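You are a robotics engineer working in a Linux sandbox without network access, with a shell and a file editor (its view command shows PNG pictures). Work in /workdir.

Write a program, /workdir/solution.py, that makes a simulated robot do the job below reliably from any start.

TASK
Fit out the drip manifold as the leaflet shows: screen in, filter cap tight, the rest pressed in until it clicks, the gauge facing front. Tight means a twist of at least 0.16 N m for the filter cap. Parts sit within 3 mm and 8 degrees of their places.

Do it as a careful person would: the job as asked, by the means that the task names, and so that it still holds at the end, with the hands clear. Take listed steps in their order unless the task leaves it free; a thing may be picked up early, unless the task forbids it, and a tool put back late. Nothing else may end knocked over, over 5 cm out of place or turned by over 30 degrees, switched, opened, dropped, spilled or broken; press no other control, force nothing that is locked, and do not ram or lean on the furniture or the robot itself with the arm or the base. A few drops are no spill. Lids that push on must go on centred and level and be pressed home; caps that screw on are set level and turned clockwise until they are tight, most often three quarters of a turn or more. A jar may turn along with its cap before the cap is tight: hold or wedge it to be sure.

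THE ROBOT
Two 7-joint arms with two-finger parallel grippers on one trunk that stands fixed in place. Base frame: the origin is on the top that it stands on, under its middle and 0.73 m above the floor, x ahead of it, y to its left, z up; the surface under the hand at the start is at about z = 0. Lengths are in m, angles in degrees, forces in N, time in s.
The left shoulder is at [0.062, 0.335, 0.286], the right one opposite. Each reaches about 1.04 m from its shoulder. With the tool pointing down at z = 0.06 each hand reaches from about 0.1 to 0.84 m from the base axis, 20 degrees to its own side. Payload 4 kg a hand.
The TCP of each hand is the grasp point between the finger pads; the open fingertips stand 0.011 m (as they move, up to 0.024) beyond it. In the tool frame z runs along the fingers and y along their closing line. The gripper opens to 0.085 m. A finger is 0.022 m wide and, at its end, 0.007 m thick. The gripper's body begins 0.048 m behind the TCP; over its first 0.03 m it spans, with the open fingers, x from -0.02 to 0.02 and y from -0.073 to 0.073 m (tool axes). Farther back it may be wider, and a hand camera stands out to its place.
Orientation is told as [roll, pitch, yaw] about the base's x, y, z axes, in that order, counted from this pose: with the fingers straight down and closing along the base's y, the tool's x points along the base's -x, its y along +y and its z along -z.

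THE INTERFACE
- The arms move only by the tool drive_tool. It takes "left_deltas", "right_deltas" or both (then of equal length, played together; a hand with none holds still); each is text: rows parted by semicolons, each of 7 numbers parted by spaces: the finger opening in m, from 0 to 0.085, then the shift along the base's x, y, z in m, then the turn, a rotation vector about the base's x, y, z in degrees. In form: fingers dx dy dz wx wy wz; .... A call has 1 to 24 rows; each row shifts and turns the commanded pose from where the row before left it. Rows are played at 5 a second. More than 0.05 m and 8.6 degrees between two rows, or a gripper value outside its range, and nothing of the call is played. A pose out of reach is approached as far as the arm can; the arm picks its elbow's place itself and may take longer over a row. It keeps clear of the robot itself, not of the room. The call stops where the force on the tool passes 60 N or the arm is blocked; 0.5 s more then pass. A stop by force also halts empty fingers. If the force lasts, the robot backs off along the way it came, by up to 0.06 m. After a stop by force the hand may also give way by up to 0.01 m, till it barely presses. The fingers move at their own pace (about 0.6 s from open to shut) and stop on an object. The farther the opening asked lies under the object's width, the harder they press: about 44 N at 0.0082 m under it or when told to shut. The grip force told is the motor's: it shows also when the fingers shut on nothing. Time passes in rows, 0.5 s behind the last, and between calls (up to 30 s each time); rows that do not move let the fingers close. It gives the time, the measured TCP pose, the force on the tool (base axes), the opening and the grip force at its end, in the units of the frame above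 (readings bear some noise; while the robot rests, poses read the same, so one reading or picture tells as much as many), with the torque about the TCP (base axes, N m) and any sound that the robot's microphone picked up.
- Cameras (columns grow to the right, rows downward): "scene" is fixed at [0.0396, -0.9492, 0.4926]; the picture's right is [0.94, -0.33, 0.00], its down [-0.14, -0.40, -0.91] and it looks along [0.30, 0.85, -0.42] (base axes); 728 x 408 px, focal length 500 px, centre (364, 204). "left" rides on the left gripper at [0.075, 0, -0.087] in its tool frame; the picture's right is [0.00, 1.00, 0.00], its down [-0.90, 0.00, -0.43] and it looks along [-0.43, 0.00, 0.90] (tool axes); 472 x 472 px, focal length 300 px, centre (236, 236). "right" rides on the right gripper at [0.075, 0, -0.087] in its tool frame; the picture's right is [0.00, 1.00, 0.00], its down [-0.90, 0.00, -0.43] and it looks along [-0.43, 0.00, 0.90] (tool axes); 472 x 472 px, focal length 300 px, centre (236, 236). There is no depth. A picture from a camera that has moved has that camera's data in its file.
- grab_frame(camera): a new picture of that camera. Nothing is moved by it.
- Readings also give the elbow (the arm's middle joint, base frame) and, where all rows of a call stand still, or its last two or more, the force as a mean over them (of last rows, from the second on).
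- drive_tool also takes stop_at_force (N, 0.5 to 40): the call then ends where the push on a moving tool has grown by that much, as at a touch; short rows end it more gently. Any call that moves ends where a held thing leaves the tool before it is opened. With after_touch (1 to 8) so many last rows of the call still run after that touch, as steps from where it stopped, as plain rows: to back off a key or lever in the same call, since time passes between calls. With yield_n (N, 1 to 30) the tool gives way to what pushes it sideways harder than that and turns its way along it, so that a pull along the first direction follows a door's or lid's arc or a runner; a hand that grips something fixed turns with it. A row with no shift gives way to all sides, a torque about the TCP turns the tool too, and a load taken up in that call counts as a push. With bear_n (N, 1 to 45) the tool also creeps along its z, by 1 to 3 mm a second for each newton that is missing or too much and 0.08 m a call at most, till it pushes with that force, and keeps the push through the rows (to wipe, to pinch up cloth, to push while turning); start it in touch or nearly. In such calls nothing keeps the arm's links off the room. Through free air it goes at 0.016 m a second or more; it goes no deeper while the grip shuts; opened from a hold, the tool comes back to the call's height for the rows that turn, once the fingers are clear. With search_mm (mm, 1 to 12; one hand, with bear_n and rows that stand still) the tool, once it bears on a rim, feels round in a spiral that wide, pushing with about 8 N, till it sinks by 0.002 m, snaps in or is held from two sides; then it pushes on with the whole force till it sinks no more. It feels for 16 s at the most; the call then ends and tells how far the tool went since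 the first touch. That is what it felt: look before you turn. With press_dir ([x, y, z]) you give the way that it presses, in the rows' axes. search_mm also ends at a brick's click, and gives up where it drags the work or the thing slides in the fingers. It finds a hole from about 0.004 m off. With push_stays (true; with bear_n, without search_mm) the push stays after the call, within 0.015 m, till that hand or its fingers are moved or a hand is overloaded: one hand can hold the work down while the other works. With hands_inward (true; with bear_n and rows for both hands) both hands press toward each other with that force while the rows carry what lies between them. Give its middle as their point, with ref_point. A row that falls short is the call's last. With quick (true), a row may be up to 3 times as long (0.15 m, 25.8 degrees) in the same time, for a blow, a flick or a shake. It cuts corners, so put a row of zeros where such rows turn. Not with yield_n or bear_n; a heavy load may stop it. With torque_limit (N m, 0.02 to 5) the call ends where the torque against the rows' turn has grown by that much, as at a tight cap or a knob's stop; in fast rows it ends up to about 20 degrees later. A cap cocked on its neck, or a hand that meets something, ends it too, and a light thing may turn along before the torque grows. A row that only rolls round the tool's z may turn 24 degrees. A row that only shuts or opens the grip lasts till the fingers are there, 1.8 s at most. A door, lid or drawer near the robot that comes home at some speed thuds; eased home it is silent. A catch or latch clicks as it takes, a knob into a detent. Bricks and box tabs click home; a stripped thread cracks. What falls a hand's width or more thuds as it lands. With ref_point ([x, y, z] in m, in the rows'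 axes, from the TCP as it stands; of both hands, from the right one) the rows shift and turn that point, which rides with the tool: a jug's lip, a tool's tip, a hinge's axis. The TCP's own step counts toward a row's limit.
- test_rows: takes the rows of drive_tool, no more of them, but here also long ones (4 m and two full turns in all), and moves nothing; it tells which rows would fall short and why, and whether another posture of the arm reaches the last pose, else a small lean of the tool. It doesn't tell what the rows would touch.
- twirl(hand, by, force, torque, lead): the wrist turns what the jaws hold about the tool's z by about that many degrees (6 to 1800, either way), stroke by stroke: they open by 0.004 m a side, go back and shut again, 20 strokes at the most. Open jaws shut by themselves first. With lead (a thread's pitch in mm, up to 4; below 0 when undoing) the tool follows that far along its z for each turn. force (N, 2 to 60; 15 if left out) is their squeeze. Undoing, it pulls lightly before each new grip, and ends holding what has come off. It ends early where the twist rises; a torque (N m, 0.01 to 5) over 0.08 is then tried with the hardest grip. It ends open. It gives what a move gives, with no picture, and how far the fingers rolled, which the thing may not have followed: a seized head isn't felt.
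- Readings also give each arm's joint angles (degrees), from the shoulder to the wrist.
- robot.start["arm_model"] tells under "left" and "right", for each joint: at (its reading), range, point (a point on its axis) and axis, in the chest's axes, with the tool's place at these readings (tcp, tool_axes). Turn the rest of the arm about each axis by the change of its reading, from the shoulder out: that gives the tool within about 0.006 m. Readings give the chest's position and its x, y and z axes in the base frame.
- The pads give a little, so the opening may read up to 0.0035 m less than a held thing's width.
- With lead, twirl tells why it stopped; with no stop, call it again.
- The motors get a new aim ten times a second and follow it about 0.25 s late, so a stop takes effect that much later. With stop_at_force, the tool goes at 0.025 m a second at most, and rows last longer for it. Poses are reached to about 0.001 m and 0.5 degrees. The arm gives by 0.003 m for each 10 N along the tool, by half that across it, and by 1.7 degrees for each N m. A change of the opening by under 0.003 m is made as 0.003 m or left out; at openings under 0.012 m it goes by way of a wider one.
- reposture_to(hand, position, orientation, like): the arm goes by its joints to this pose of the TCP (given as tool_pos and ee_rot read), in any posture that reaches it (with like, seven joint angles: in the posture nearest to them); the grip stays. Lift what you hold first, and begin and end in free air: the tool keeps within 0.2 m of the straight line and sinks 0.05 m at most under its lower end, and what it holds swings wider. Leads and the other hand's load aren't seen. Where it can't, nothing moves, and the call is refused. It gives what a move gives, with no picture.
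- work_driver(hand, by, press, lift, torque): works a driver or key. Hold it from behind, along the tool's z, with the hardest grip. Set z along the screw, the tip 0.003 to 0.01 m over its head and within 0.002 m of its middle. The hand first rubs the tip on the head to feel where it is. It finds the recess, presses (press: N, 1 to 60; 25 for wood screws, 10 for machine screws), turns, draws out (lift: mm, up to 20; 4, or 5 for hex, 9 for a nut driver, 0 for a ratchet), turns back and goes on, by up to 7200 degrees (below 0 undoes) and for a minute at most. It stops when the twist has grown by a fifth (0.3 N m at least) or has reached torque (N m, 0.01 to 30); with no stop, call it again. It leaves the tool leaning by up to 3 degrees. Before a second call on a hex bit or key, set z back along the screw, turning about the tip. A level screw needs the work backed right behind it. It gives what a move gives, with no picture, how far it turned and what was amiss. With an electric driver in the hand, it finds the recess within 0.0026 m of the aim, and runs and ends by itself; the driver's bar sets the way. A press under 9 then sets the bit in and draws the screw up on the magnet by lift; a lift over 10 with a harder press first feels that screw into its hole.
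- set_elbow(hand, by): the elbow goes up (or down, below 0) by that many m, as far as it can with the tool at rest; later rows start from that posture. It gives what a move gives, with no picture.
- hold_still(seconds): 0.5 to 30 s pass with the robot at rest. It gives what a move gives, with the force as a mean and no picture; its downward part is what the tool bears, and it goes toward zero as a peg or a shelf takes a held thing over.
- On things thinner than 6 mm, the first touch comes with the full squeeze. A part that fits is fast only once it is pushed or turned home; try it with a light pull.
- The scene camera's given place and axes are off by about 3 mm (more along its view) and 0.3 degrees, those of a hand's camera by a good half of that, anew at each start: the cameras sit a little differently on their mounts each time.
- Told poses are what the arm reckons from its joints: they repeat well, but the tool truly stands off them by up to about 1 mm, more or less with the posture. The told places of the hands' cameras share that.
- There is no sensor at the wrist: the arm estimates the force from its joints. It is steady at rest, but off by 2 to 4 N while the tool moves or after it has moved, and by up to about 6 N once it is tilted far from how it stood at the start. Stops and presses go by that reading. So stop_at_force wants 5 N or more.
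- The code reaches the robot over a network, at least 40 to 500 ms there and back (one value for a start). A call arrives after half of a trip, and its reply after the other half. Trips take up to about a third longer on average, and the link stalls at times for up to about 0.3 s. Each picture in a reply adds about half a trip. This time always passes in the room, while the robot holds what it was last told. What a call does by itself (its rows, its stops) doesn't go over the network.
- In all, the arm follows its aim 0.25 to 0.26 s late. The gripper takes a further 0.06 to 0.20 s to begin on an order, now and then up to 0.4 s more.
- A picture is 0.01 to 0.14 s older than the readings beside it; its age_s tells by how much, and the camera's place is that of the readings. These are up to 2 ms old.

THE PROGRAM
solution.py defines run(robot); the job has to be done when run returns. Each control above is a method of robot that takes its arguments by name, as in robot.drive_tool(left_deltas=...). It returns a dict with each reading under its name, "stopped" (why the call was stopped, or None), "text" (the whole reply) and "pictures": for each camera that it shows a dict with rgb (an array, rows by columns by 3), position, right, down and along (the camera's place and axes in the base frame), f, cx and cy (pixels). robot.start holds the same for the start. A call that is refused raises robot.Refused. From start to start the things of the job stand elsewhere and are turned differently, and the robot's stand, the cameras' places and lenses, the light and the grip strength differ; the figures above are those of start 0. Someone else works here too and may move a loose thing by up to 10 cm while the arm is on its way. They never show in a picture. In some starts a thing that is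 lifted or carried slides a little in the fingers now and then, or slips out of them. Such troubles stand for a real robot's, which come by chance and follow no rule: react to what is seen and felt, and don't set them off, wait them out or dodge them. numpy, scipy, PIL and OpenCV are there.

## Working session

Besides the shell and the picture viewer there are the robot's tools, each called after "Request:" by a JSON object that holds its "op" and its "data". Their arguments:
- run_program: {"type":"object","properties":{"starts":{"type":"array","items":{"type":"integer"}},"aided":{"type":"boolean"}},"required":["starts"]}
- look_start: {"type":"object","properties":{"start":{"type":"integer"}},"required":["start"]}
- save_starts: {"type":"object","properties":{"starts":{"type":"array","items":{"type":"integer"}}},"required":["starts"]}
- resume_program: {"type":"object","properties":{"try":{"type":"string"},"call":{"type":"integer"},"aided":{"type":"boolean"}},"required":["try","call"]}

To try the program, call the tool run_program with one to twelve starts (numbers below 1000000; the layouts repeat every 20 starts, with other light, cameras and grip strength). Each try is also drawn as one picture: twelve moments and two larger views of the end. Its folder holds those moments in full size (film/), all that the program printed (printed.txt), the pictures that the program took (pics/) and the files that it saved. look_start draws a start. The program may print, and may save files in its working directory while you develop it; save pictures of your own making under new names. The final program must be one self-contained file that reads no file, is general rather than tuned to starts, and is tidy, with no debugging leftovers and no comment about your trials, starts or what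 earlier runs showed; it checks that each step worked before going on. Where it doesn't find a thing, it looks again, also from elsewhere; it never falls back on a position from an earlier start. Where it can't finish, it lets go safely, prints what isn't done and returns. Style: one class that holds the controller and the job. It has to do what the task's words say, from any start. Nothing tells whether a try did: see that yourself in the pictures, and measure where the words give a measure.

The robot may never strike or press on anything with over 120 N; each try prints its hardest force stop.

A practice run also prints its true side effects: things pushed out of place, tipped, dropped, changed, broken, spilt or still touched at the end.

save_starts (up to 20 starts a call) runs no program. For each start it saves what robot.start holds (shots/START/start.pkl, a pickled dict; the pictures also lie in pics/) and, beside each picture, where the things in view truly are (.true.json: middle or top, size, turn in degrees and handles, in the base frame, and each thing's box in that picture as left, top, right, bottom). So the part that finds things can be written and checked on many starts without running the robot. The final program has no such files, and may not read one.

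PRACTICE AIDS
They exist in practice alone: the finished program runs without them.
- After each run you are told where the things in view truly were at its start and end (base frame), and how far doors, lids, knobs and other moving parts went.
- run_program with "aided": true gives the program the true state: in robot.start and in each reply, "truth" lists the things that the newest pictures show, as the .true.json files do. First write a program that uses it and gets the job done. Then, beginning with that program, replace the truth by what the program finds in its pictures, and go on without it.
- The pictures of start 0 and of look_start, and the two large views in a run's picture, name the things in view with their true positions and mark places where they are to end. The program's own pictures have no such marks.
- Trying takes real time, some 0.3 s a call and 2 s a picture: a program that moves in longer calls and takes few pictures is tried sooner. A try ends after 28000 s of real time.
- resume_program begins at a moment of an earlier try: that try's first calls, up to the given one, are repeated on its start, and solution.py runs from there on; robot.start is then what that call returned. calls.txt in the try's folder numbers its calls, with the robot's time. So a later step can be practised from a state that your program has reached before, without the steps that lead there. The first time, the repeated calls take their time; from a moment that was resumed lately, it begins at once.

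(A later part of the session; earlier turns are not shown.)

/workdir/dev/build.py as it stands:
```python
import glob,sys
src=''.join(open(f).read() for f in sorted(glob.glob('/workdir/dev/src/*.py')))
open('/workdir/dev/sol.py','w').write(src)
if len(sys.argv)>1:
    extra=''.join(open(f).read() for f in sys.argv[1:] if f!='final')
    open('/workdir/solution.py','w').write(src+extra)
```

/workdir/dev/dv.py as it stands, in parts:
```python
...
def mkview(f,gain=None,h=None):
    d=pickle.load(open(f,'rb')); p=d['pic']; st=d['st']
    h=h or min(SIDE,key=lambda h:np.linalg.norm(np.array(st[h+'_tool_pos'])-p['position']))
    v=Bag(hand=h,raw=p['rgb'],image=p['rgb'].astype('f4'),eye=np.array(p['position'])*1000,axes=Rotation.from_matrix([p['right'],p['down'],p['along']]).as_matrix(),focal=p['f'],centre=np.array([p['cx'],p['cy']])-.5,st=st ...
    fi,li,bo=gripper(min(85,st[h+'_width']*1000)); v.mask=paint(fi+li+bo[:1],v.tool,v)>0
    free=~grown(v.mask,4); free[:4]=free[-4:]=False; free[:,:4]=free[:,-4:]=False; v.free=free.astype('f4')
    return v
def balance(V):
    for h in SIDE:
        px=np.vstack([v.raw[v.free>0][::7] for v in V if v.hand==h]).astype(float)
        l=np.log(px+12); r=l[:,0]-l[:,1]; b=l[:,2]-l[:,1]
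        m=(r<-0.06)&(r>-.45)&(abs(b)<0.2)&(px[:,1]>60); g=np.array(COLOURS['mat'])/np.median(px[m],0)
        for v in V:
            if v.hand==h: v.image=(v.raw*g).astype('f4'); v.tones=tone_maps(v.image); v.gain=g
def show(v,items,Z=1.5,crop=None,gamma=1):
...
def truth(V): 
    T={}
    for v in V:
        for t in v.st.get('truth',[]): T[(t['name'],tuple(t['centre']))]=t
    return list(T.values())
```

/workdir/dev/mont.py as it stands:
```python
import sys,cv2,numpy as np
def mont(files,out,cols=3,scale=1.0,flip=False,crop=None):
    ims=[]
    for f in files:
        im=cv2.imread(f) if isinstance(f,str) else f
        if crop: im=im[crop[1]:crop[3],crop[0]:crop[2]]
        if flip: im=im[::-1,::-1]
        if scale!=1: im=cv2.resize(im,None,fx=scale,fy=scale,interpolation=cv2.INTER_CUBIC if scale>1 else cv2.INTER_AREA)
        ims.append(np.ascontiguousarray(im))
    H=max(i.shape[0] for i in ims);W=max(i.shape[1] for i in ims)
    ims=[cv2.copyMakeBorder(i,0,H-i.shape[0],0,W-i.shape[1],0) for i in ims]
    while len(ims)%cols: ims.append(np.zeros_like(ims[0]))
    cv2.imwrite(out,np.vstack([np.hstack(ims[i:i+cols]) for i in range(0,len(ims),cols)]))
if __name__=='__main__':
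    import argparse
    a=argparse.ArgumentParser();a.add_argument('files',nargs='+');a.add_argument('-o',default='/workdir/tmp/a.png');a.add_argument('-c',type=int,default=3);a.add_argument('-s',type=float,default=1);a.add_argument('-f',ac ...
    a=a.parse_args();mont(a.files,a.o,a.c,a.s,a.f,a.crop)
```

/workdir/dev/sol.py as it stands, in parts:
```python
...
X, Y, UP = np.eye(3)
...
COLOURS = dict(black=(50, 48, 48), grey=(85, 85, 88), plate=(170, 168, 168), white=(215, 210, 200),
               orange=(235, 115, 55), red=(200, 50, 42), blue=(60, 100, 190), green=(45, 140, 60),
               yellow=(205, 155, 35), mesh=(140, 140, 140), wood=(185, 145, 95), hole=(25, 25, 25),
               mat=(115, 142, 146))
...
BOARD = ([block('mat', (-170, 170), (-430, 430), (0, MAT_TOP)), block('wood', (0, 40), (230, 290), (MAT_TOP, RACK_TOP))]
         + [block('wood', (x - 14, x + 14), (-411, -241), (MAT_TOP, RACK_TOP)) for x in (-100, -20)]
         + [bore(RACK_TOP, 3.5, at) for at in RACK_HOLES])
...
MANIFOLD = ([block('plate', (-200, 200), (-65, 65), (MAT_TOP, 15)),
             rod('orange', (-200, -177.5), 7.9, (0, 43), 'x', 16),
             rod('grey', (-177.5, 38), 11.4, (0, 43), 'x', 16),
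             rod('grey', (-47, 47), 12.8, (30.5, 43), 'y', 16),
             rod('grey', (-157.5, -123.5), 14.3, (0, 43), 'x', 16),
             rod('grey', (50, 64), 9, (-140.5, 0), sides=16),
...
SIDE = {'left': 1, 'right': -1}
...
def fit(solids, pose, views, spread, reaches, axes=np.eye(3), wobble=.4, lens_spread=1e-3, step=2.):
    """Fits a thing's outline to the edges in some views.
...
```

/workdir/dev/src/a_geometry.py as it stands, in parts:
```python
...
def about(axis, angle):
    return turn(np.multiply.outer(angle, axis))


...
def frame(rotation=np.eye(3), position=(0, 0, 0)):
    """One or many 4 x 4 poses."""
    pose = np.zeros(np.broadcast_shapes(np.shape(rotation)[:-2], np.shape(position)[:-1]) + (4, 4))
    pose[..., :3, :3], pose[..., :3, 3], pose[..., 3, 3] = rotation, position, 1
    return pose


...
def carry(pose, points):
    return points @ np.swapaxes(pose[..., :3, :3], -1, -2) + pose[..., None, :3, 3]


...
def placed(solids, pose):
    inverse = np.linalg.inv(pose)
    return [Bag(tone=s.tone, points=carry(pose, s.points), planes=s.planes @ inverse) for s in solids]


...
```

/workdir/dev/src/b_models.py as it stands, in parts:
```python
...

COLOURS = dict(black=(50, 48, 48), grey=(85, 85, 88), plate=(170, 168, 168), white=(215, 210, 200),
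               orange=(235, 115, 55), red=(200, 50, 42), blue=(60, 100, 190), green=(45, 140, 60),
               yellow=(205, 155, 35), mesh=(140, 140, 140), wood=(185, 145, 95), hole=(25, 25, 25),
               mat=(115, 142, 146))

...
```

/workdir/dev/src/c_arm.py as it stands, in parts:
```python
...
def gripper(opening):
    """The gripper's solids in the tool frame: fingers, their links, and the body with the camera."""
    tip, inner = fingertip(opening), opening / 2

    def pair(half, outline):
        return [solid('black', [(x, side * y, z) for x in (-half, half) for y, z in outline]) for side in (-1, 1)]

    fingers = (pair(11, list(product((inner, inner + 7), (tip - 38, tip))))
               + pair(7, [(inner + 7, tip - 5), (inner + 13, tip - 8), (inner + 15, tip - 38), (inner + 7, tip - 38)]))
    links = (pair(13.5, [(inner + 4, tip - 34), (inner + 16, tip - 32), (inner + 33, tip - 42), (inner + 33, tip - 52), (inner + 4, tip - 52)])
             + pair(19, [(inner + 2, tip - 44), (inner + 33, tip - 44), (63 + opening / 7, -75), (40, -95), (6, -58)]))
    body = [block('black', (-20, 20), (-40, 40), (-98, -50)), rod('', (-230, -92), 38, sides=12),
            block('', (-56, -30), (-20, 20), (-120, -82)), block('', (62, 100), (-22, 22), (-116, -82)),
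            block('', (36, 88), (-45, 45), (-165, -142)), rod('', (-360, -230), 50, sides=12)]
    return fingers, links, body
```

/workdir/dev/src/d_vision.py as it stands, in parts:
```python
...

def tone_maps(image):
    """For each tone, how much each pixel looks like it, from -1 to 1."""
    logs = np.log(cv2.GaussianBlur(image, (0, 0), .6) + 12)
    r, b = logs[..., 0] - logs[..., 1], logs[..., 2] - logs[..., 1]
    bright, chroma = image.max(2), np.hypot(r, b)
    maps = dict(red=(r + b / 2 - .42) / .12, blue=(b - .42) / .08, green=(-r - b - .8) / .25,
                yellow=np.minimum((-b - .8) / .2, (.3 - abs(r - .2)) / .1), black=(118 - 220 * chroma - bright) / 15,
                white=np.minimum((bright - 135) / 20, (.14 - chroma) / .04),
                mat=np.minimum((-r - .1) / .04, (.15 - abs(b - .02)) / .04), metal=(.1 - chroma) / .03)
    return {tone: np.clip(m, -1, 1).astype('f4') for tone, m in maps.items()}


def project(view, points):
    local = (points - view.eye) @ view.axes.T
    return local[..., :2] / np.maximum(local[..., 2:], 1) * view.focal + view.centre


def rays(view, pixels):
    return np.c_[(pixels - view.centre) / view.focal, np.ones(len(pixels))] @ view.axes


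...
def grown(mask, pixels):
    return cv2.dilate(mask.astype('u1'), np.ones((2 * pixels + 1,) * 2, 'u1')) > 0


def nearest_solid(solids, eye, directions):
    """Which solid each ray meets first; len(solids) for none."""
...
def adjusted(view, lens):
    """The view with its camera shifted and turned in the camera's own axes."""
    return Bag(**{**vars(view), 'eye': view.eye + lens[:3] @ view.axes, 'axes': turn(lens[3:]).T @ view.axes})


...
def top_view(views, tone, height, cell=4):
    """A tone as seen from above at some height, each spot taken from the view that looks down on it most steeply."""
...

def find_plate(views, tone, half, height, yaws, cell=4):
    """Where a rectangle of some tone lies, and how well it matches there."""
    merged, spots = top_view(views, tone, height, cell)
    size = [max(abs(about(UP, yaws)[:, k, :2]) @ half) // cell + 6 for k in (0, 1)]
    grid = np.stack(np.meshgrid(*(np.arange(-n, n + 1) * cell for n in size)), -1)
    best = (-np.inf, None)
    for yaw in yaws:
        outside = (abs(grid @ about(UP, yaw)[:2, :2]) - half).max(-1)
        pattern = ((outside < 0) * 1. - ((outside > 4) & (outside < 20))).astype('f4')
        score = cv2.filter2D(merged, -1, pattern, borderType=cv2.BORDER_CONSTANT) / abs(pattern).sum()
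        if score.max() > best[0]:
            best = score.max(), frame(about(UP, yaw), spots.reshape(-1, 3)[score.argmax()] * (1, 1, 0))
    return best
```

View /workdir/tmp/a.png

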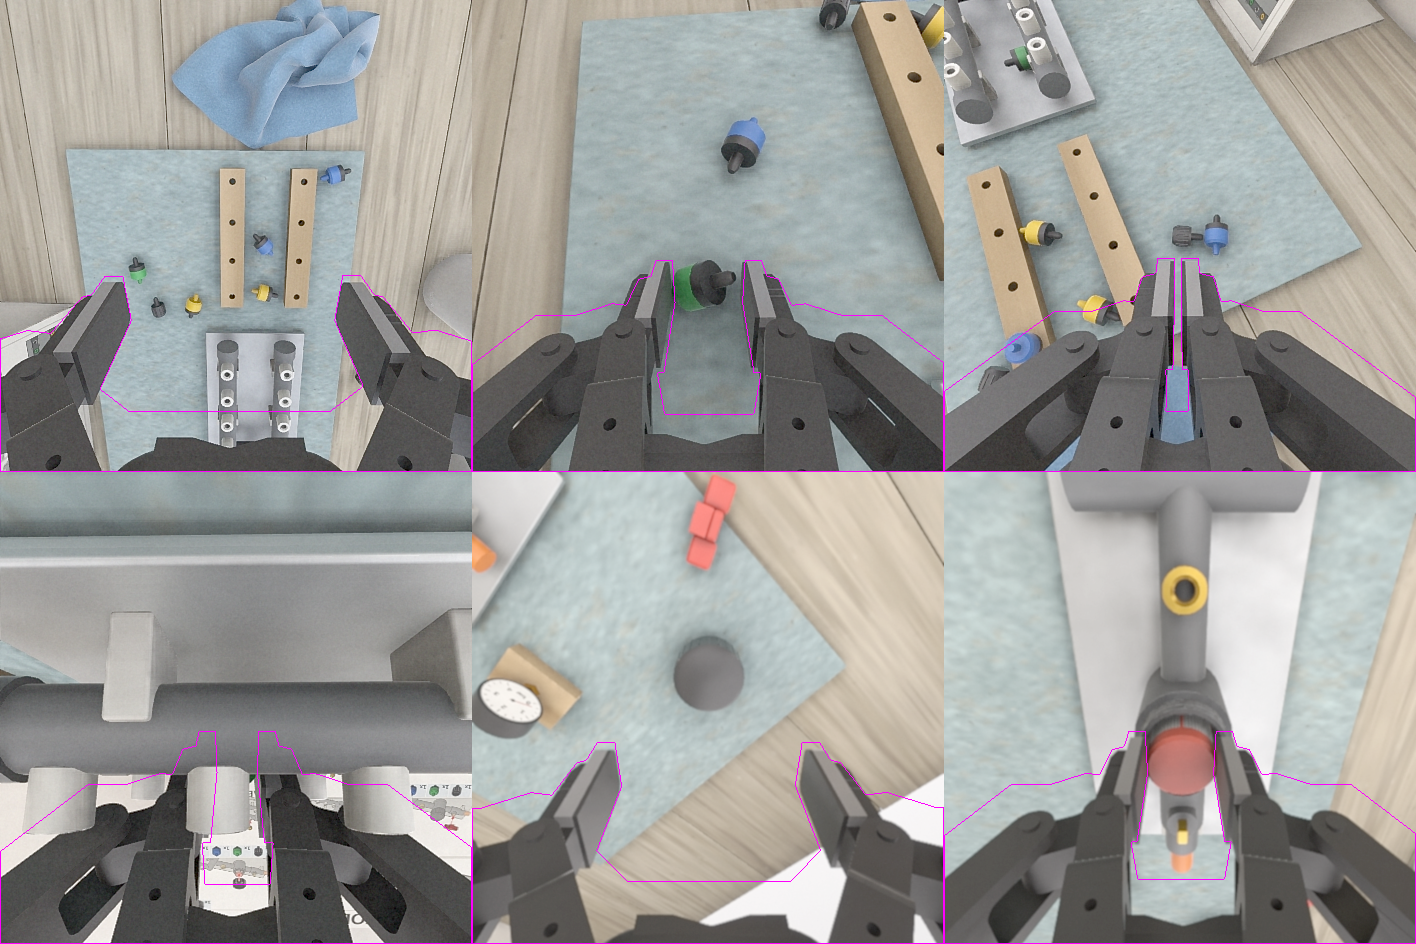

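```bash
cd /workdir; python3 - <<'E'
p='dev/src/c_arm.py'; s=open(p).read()
a=s.index("    links = ("); b=s.index("    body = [")
s=s[:a]+'''    links = (pair(13.5, [(inner + 4, tip - 34), (inner + 16, tip - 32), (inner + 33, tip - 42), (63 + opening / 7, -75), (38, -95)])
             + pair(19.5, [(inner + 2, tip - 44), (inner + 19, tip - 44), (24, -70), (6, -60)]))
'''+s[b:]
s=s.replace("(-40, 40), (-98, -50))","(-40, 40), (-98, -52))")
open(p,'w').write(s)
E
python3 dev/build.py; cat > tmp/t2.py <<'E'
import sys; sys.path.insert(0,'/workdir/dev')
from dv import *
ims=[]; CAL={}
for s in (100,101,103,105,111,112,113,117):
    V=[mkview(f) for f in sorted(glob.glob(f'runs/012_start{s}/*.pkl'))]; balance(V); T={t['name']:t for t in truth(V)}
    S=[v for v in V if v.name.startswith('s_right')]; t0=time.time()
    sc,B=find_plate(S,'mat',(170,430),9,[0.]); b0=B[:2,3].copy()
    B,sup,_=fit(BOARD,B,S,(8,8,.1,.02,.02,1),(8,5,3,2),lens_spread=1,step=4)
    sm,M=find_plate(S,'metal',(200,65),15,np.arange(-90,90,4.)); t1=time.time()
    c=[fit(MANIFOLD,M@frame(about(UP,a)),S,(10,10,1,.5,1,4),(10,7,5,3),lens_spread=1,step=4) for a in (0,180)]
    M=max(c,key=lambda c:np.nanmean(c[1]))[0]; t2=time.time()
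    print(s,'gain',V[0].gain,V[-1].gain,'board %.2f'%sc,b0-np.array(T['manifold work board']['centre'][:2])*1000,B[:2,3]-np.array(T['manifold work board']['centre'][:2])*1000,sup,'man %.2f'%sm,[np.nanmean(x[1]).round(2) for x in c],'%.1f %.1f'%(t1-t0,t2-t1))
    W=[v for v in V if v.name[0] in 'sm']
    M,sup,lens=fit(MANIFOLD,M,W,(10,10,1,.3,1,4),(7,5,3,2,2),axes=M[:3,:3],lens_spread=1,step=3)
    print('   ',carry(M,np.array([[0,0,43.]]))[0]-np.array(T['drip manifold']['centre'])*1000,Rotation.from_matrix(M[:3,:3]).as_euler('xyz',degrees=True),T['drip manifold']['yaw'],sup,lens,'%.1f'%(time.time()-t2))
    CAL[s]=(B,M,lens)
    if s in (100,112): ims+=[show(adjusted(v,lens[v.hand]),[(MANIFOLD,M),(BOARD,B)]) for v in W if v.name in('m_left0','m_left1')]
pickle.dump(CAL,open('tmp/cal.pkl','wb')); mont(ims,'tmp/a.png',2)
E
python3 tmp/t2.py
```

```text
100 gain [0.88 0.97 0.97] [0.93 0.99 0.98] board 0.52 [1. 2.] [0.74 0.64] [0.86 0.89 0.95] man 0.42 [np.float64(0.45), np.float64(0.33)] 0.3 0.1
    [290.2  -27.58  -1.7 ] [ -2.9    0.46 -89.89] -90.0 [ nan 0.66  nan 0.7   nan 0.67 0.64 0.5  0.47] {'left': array([-0.84, -2.15, -1.38,  0.27, -0.18,  0.14]), 'right': array([-0.58,  2.55, -0.53, -0.29, -0.22, -0.28])} 0.3
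101 gain [0.94 0.99 0.99] [0.96 1.01 1.01] board 0.55 [ 1. -2.] [ 1.31 -0.19] [0.86 0.74 0.87] man 0.46 [np.float64(0.42), np.float64(0.68)] 0.3 0.1
    [300.25  -5.38  -1.24] [-0.96 -0.61 90.42] -90.0 [ nan  nan  nan 1.    nan 0.8  0.9  0.63 0.46] {'left': array([ 0.27, -2.49, -0.2 ,  0.28,  0.01,  0.15]), 'right': array([ 0.3 ,  2.63, -0.69, -0.39,  0.03, -0.14])} 0.3
103 gain [1.06 1.1  1.09] [0.96 1.   1.  ] board 0.53 [1. 2.] [0.23 0.53] [0.91 0.78 0.74] man 0.46 [np.float64(0.32), np.float64(0.09)] 0.3 0.1
    [300.23 -44.3    2.23] [ -0.13   0.66 -87.79] 23.0 [0.41  nan 0.17  nan  nan 0.54 0.58 0.24 0.14] {'left': array([ 1.99, -0.09, -0.09, -0.08,  0.19,  0.  ]), 'right': array([ 1.31, -0.53, -0.73, -0.04,  0.22, -0.14])} 0.6
105 gain [1.   1.1  1.14] [0.92 1.   1.03] board 0.48 [1. 2.] [0.5 0.8] [0.84 0.8  0.96] man 0.59 [np.float64(0.87), np.float64(0.45)] 0.3 0.2
    [-0.77 -0.37  1.03] [ -0.26   0.1  -90.03] -90.0 [0.94 0.9  0.95 0.9   nan 0.95 0.78 0.93 0.95] {'left': array([-0.38, -1.19,  3.08,  0.36,  0.06,  0.23]), 'right': array([ 0.65,  0.  , -0.94,  0.34, -0.02,  0.04])} 0.4
111 gain [0.78 0.87 0.88] [0.88 0.99 1.02] board 0.39 [-1.  4.] [-1.07  3.46] [0.89 0.84 0.9 ] man 0.61 [np.float64(0.22), np.float64(0.25)] 0.3 0.2
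    [303.5  -50.24  -0.83] [ 2.84 -2.76 91.94] -90.0 [ nan  nan  nan  nan 0.3  0.35 0.   0.46 0.29] {'left': array([-0.23, -0.54,  1.23,  0.13, -0.01, -0.07]), 'right': array([-0.15, -0.22, -0.32, -0.11,  0.09, -0.36])} 0.7
112 gain [0.8  0.83 0.8 ] [0.85 0.89 0.86] board 0.41 [1. 0.] [ 1.81 -0.55] [0.81 0.73 0.68] man 0.41 [np.float64(0.2), np.float64(0.14)] 0.3 0.2
    [296.09 -13.06   0.77] [  0.28  -0.52 -89.42] -15.0 [0.39  nan 0.35 0.3  0.55 0.33 0.14 0.37 0.28] {'left': array([-1.53, -0.27, -0.69,  0.02, -0.18, -0.06]), 'right': array([ 0.68, -0.18, -0.47,  0.1 ,  0.13,  0.06])} 1.0
113 gain [0.86 0.95 0.98] [0.85 0.92 0.93] board 0.43 [1. 0.] [1.63 1.82] [0.82 0.85 0.85] man 0.40 [np.float64(0.37), np.float64(0.24)] 0.3 0.2
    [295.99 -30.59  -1.62] [  0.27   1.77 -87.86] -90.0 [ nan 0.19  nan 0.82 0.09 0.25  nan 0.49 0.33] {'left': array([-0.63,  1.27, -0.22, -0.2 , -0.13, -0.  ]), 'right': array([ 1.66,  0.84, -0.38, -0.02,  0.32,  0.14])} 0.5
117 gain [0.8  0.91 0.95] [0.92 0.95 0.92] board 0.42 [ 1. -2.] [-0.73 -1.05] [0.78 0.85 0.66] man 0.35 [np.float64(0.41), np.float64(0.33)] 0.3 0.1
    [293.77 -30.23   1.01] [  0.54  -0.4  -89.33] -90.0 [ nan 0.37  nan 0.92 0.3  0.43  nan 0.56 0.29] {'left': array([ 0.46, -0.69,  0.18,  0.01,  0.04,  0.15]), 'right': array([ 2.66, -1.48,  1.33,  0.17,  0.34, -0.04])} 0.5
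```

View /workdir/tmp/a.png

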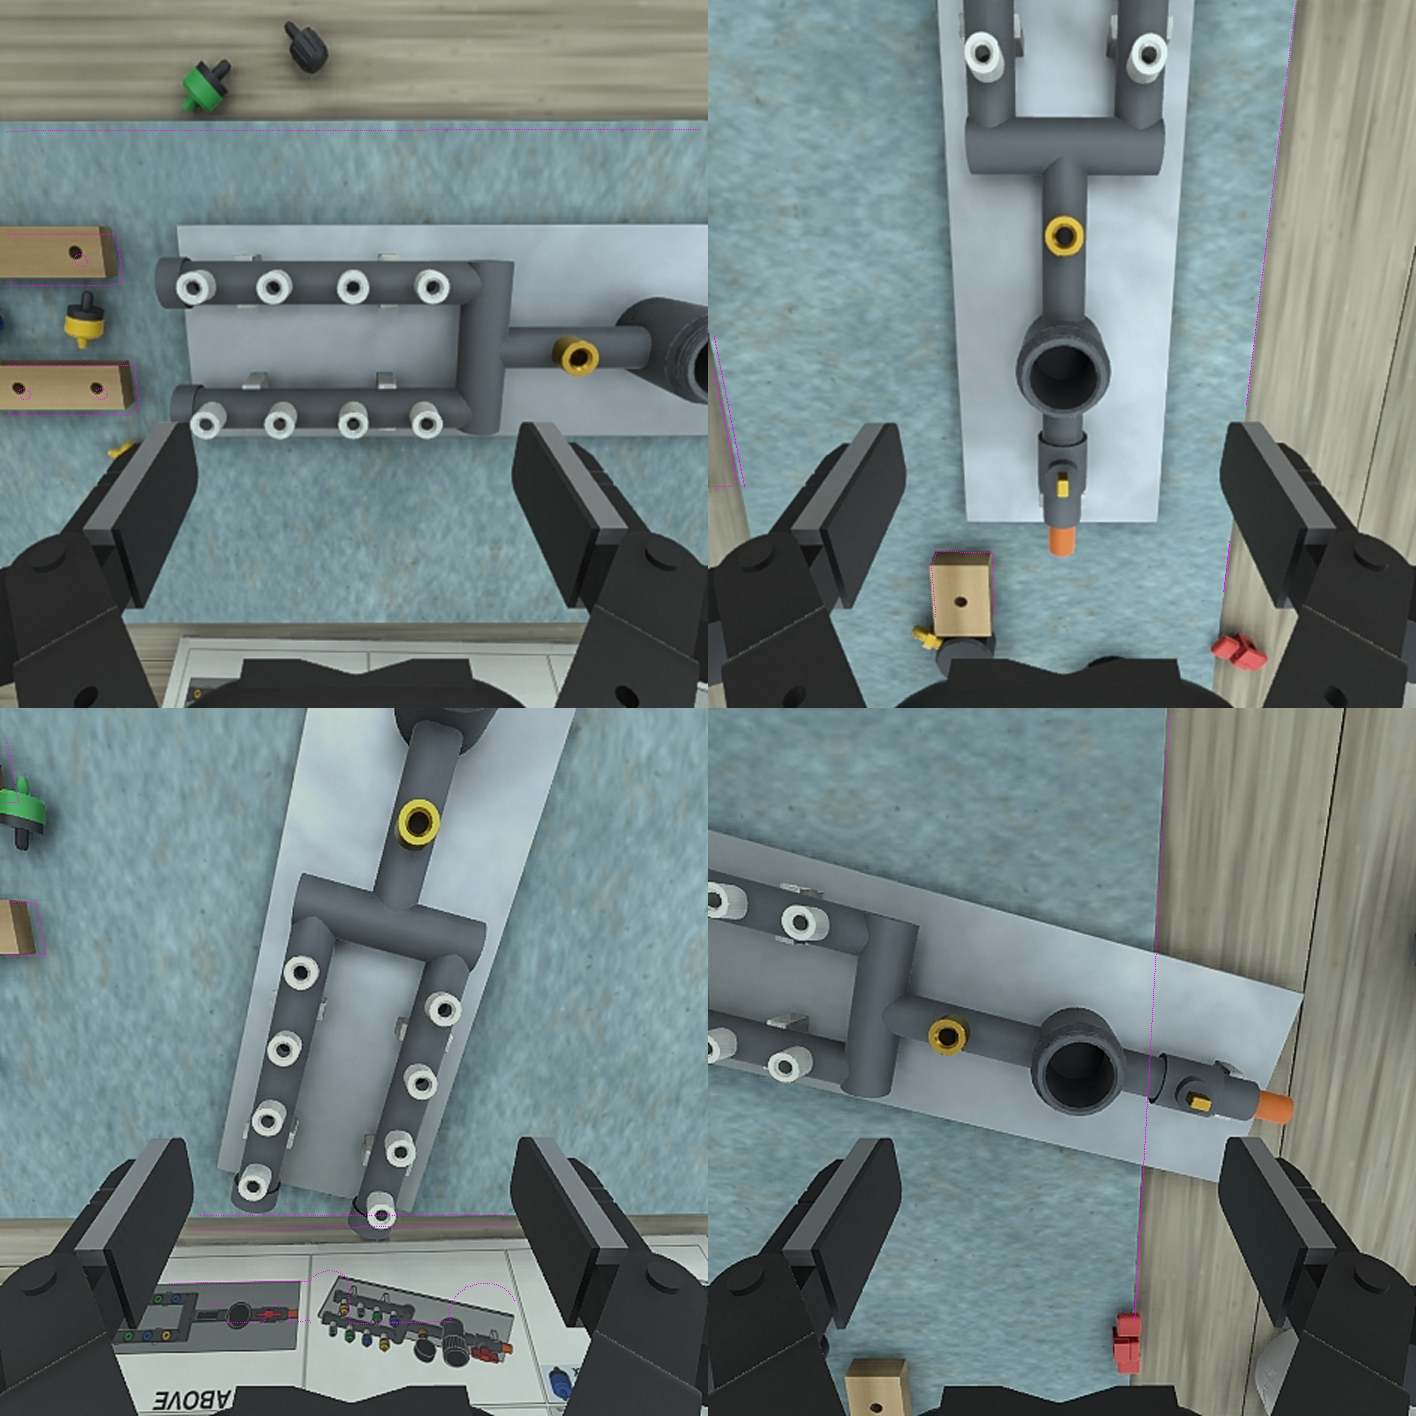

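```bash
cd /workdir; cat > tmp/t3.py <<'E'
import sys; sys.path.insert(0,'/workdir/dev')
from dv import *
A={}
for s in (100,101,103,105,111,112,113,117):
    V=[mkview(f) for f in sorted(glob.glob(f'runs/012_start{s}/*.pkl'))]; TT=truth(V); T={t['name']:t for t in TT}
    P=lambda n,z,dy=0: frame(about(UP,T[n]['yaw']+dy),np.array(T[n]['centre'])*1000-(0,0,z))
    sol=placed(BOARD,P('manifold work board',12,90))+placed(MANIFOLD,P('drip manifold',43))
    for h in SIDE:
        acc={}
        for v in V:
            if v.hand!=h: continue
            y,x=np.nonzero(v.free[::3,::3]>0); u=np.c_[x,y]*3.; i=nearest_solid(sol,v.eye,rays(v,u)); tn=np.array([q.tone for q in sol]+['none'])[i]
            for t in set(tn): acc.setdefault(t,[]).append(v.raw[y[tn==t]*3,x[tn==t]*3])
        med={t:np.median(np.vstack(a),0) for t,a in acc.items()}; g=np.array(COLOURS['mat'])/med['mat']
        print(s,h,'mat',med['mat'],{t:(med[t]*g).round().astype(int).tolist() for t in ('plate','grey','white','wood','yellow','orange','none')})
        lo=lambda c:(np.log((c[:,0]+12)/(c[:,1]+12)),np.log((c[:,2]+12)/(c[:,1]+12)))
        for t in ('mat','plate','grey'): A.setdefault(t,[]).append(np.vstack(acc[t])*g)
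for t,a in A.items():
    c=np.vstack(a); print(t,[np.percentile(x,(5,25,50,75,95)).round(2) for x in (*lo(c),c.max(1))])
E
python3 tmp/t3.py
```

```text
100 left mat [131. 146. 148.] {'plate': [158, 174, 182], 'grey': [79, 88, 92], 'white': [180, 194, 193], 'wood': [154, 139, 105], 'yellow': [163, 147, 70], 'orange': [155, 94, 56], 'none': [131, 132, 118]}
100 right mat [124. 144. 148.] {'plate': [146, 160, 167], 'grey': [70, 77, 82], 'white': [130, 140, 139], 'wood': [146, 129, 97], 'yellow': [117, 103, 67], 'orange': [189, 114, 70], 'none': [139, 140, 129]}
101 left mat [122. 143. 146.] {'plate': [147, 162, 167], 'grey': [72, 78, 82], 'white': [160, 172, 170], 'wood': [121, 109, 84], 'yellow': [174, 150, 69], 'orange': [175, 106, 60], 'none': [138, 139, 122]}
101 right mat [120. 140. 143.] {'plate': [139, 152, 158], 'grey': [71, 78, 82], 'white': [147, 157, 156], 'wood': [148, 133, 99], 'yellow': [119, 103, 60], 'orange': [181, 111, 65], 'none': [146, 146, 132]}
103 left mat [109. 129. 134.] {'plate': [153, 166, 172], 'grey': [80, 88, 93], 'white': [169, 179, 179], 'wood': [117, 102, 80], 'yellow': [148, 135, 64], 'orange': [193, 116, 65], 'none': [131, 129, 113]}
103 right mat [120. 142. 146.] {'plate': [148, 162, 167], 'grey': [77, 85, 89], 'white': [172, 185, 183], 'wood': [145, 129, 95], 'yellow': [154, 136, 66], 'orange': [182, 112, 65], 'none': [137, 138, 123]}
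105 left mat [115. 128. 127.] {'plate': [154, 169, 175], 'grey': [77, 84, 87], 'white': [148, 159, 157], 'wood': [148, 130, 98], 'yellow': [138, 113, 63], 'orange': [156, 94, 56], 'none': [137, 136, 120]}
105 right mat [126. 141. 141.] {'plate': [148, 163, 170], 'grey': [75, 82, 85], 'white': [125, 135, 133], 'wood': [147, 131, 97], 'yellow': [94, 87, 60], 'orange': [181, 107, 62], 'none': [143, 145, 133]}
111 left mat [148. 163. 164.] {'plate': [158, 174, 181], 'grey': [79, 87, 91], 'white': [176, 192, 190], 'wood': [128, 117, 86], 'yellow': [135, 115, 67], 'orange': [176, 104, 63], 'none': [134, 137, 121]}
111 right mat [131. 143. 142.] {'plate': [145, 159, 166], 'grey': [74, 80, 84], 'white': [130, 141, 138], 'wood': [149, 133, 99], 'yellow': [124, 106, 65], 'orange': [154, 102, 74], 'none': [137, 138, 124]}
112 left mat [145. 172. 183.] {'plate': [141, 155, 162], 'grey': [74, 82, 87], 'white': [139, 149, 148], 'wood': [149, 134, 104], 'yellow': [152, 130, 65], 'orange': [180, 107, 61], 'none': [128, 130, 116]}
112 right mat [136. 159. 168.] {'plate': [156, 171, 180], 'grey': [74, 83, 89], 'white': [159, 171, 169], 'wood': [145, 129, 98], 'yellow': [172, 155, 90], 'orange': [210, 133, 76], 'none': [131, 134, 130]}
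113 left mat [133. 148. 147.] {'plate': [150, 166, 173], 'grey': [76, 84, 88], 'white': [173, 189, 187], 'wood': [153, 138, 101], 'yellow': [161, 140, 71], 'orange': [162, 94, 53], 'none': [136, 137, 122]}
113 right mat [135. 154. 156.] {'plate': [143, 158, 166], 'grey': [75, 83, 87], 'white': [159, 172, 172], 'wood': [141, 127, 95], 'yellow': [164, 142, 70], 'orange': [175, 112, 68], 'none': [145, 146, 133]}
117 left mat [143. 155. 153.] {'plate': [152, 169, 175], 'grey': [76, 83, 87], 'white': [181, 195, 193], 'wood': [109, 104, 79], 'yellow': [159, 141, 64], 'orange': [158, 100, 64], 'none': [139, 140, 125]}
117 right mat [124. 150. 158.] {'plate': [141, 154, 160], 'grey': [74, 82, 86], 'white': [159, 169, 168], 'wood': [140, 126, 95], 'yellow': [148, 135, 63], 'orange': [179, 108, 66], 'none': [139, 139, 126]}
mat [array([-0.22, -0.21, -0.2 , -0.18, -0.13]), array([-0.01,  0.02,  0.03,  0.03,  0.05]), array([ 96.65, 135.15, 146.  , 156.  , 170.03])]
plate [array([-0.1 , -0.09, -0.09, -0.08, -0.07]), array([0.01, 0.03, 0.04, 0.04, 0.05]), array([ 91.74, 143.02, 169.  , 190.39, 212.77])]
grey [array([-0.11, -0.09, -0.09, -0.08, -0.06]), array([0.  , 0.03, 0.04, 0.05, 0.07]), array([ 51.74,  71.22,  86.86, 100.76, 122.32])]
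```

```bash
cd /workdir; python3 - <<'E'
p='dev/src/b_models.py'; s=open(p).read()
s=s.replace("mat=(115, 142, 146)","mat=(126, 142, 141)").replace("plate=(170, 168, 168)","plate=(164, 164, 164)").replace("grey=(85, 85, 88)","grey=(82, 82, 82)").replace("white=(215, 210, 200)","white=(205, 202, 195)").replace("orange=(235, 115, 55)","orange=(205, 110, 60)").replace("wood=(185, 145, 95)","wood=(165, 133, 95)")
open(p,'w').write(s)
p='dev/src/d_vision.py'; s=open(p).read()
a=s.index("def tone_maps"); b=s.index("def project")
s=s[:a]+'''def tints(image):
    """Redness and blueness against green, whatever the brightness."""
    logs = np.log(image + 12.)
    return logs[..., 0] - logs[..., 1], logs[..., 2] - logs[..., 1]


def white_balance(rgb):
    """The gains that give the mat, the largest teal thing in view, its standard colour."""
    pixels = rgb.reshape(-1, 3).astype('f4')
    r, b = tints(pixels)
    mat = (r < -.03) & (abs(b) < .13) & (pixels[:, 1] > 70)
    if mat.mean() < .1:
        return None
    for _ in range(3):
        mat = (np.hypot(r - np.median(r[mat]), b - np.median(b[mat])) < .04) & (pixels[:, 1] > 70)
    return (COLOURS['mat'] / np.median(pixels[mat], axis=0)).astype('f4')


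def tone_maps(image):
    """For each tone, how much each pixel looks like it, from -1 to 1."""
    r, b = tints(cv2.GaussianBlur(image, (0, 0), .6))
    bright, chroma = image.max(2), np.hypot(r, b)
    maps = dict(red=(r + b / 2 - .5) / .12, blue=(b - .39) / .07, green=(-r - b - .7) / .25,
                yellow=np.minimum((-b - .75) / .2, (.3 - abs(r - .25)) / .1), black=(122 - 380 * np.minimum(chroma, .15) - bright) / 15,
                white=np.minimum((bright - 135) / 20, (.08 - chroma) / .03),
                mat=np.minimum((-r - .06) / .03, (.1 - abs(b)) / .03), metal=(.055 - chroma) / .02)
    return {tone: np.clip(m, -1, 1).astype('f4') for tone, m in maps.items()}


'''+s[b:]
s=s.replace('''def find_plate(views, tone, half, height, yaws, cell=4):
    """Where a rectangle of some tone lies, and how well it matches there."""
    merged, spots = top_view(views, tone, height, cell)
''','''def find_plate(views, tone, half, height, yaws, farthest=np.inf, cell=4):
    """How well a rectangle of some tone matches, and where; what lies beyond the farthest x doesn't count."""
    merged, spots = top_view(views, tone, height, cell)
    merged[spots[..., 0] > farthest] = 0
''')
open(p,'w').write(s)
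p='dev/dv.py'; s=open(p).read()
a=s.index("        px=np.vstack"); b=s.index("        for v in V:\n            if v.hand==h")
s=s[:a]+"        W=[v for v in V if v.hand==h]\n        if not W: continue\n        g=next(x for x in (white_balance(v.raw) for v in sorted(W,key=lambda v:v.name not in ('s_right1','s_left1'))) if x is not None)\n"+s[b:]
s=s.replace("grown(v.mask,4)","grown(v.mask,6)")
open(p,'w').write(s)
E
python3 dev/build.py; sed -i "s/np.arange(-90,90,4.))/np.arange(-90,90,4.),B[0,3]+175)/" tmp/t2.py; python3 tmp/t2.py | sed 's/np.float64//g; s/array//g'
```

```text
100 gain [0.97 0.97 0.95] [1.14 1.1  1.05] board 0.37 [1. 2.] [0.95 0.84] [0.85 0.88 0.78] man 0.93 [(0.87), (0.47)] 0.3 0.2
    [-0.82  0.12  0.26] [ -0.19   0.2  -90.11] -90.0 [0.94 0.93 0.93 0.91  nan 0.94 0.76 0.95 0.94] {'left': ([-0.71,  1.01,  2.07,  0.44,  0.1 ,  0.16]), 'right': ([ 1.41,  0.22, -0.72,  0.18, -0.1 , -0.06])} 0.5
101 gain [1.06 1.01 0.98] [0.92 0.89 0.86] board 0.39 [ 1. -2.] [ 0.77 -0.09] [0.88 0.82 0.95] man 0.94 [(0.87), (0.41)] 0.3 0.2
    [ 0.   -1.07 -0.36] [ -0.22   0.01 -90.01] -90.0 [0.94 0.92 0.94 0.92  nan 0.95 0.78 0.94 0.95] {'left': ([-0.63,  0.7 , -0.05,  0.3 ,  0.26,  0.07]), 'right': ([ 0.97,  0.41, -0.01,  0.13, -0.05,  0.08])} 0.9
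103 gain [1.07 1.01 0.97] [1.1  1.04 1.01] board 0.40 [1. 2.] [-0.04  0.08] [0.88 0.84 0.7 ] man 0.94 [(0.9), (0.31)] 0.3 0.2
    [-0.75  0.25  1.1 ] [-0.07 -0.57 22.73] 23.0 [0.93 0.89 0.93 0.85  nan 0.89  nan 0.83 0.94] {'left': ([-0.37,  0.76,  0.26,  0.14,  0.05,  0.14]), 'right': ([-0.03, -0.01, -0.76,  0.05,  0.11,  0.02])} 0.7
105 gain [1.04 1.04 1.04] [0.91 0.91 0.9 ] board 0.36 [1. 2.] [0.36 1.03] [0.92 0.87 0.94] man 0.94 [(0.87), (0.44)] 0.3 0.2
    [-0.77 -0.37  1.04] [ -0.26   0.1  -90.03] -90.0 [0.94 0.9  0.95 0.9   nan 0.95 0.77 0.93 0.95] {'left': ([-0.39, -1.17,  3.08,  0.37,  0.06,  0.23]), 'right': ([ 0.66, -0.01, -0.94,  0.34, -0.02,  0.04])} 0.5
111 gain [0.83 0.84 0.83] [0.9  0.92 0.93] board 0.27 [-1.  4.] [-0.11  3.59] [0.95 0.97 0.98] man 0.89 [(0.9), (0.38)] 0.4 0.2
    [-0.36  0.53 -0.31] [ -0.44   0.02 -89.97] -90.0 [0.93 0.92 0.93 0.91 0.74 0.93  nan 0.93 0.9 ] {'left': ([-1.46,  1.83,  0.42,  0.54,  0.22, -0.13]), 'right': ([-0.31,  3.15,  0.72,  0.04,  0.23, -0.41])} 0.4
112 gain [0.93 0.88 0.82] [0.91 0.87 0.82] board 0.29 [1. 0.] [ 1.65 -0.8 ] [0.82 0.8  0.72] man 0.87 [(0.88), (0.35)] 0.3 0.2
    [0.22 0.4  1.64] [  0.33  -0.61 -14.61] -15.0 [0.93 0.89 0.93 0.93  nan 0.82  nan 0.7  0.93] {'left': ([ 0.8 , -0.68,  2.7 ,  0.12, -0.02,  0.08]), 'right': ([-1.81,  0.24, -2.16,  0.1 ,  0.15,  0.06])} 0.4
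113 gain [0.95 0.96 0.96] [0.89 0.88 0.85] board 0.29 [1. 4.] [1.67 1.89] [0.87 0.92 0.96] man 0.91 [(0.92), (0.4)] 0.3 0.2
    [ 0.46  0.81 -1.09] [ -0.06   0.15 -90.  ] -90.0 [0.93 0.94 0.95 0.94 0.91 0.92  nan 0.94 0.92] {'left': ([-0.58,  2.05,  0.51,  0.29,  0.14, -0.24]), 'right': ([-1.17,  1.66, -0.68,  0.24, -0.09,  0.12])} 0.6
117 gain [0.89 0.92 0.93] [1.06 0.99 0.93] board 0.28 [ 1. -2.] [-0.03 -1.57] [0.83 0.86 0.77] man 0.81 [(0.94), (0.46)] 0.3 0.2
    [-0.31  0.05 -0.36] [ -0.16   0.11 -90.05] -90.0 [0.93 0.93 0.94 0.91 0.95 0.95  nan 0.93 0.94] {'left': ([ 0.32,  1.12,  2.61,  0.45, -0.15,  0.17]), 'right': ([ 0.51,  0.89, -1.45,  0.29, -0.09,  0.01])} 0.6
```

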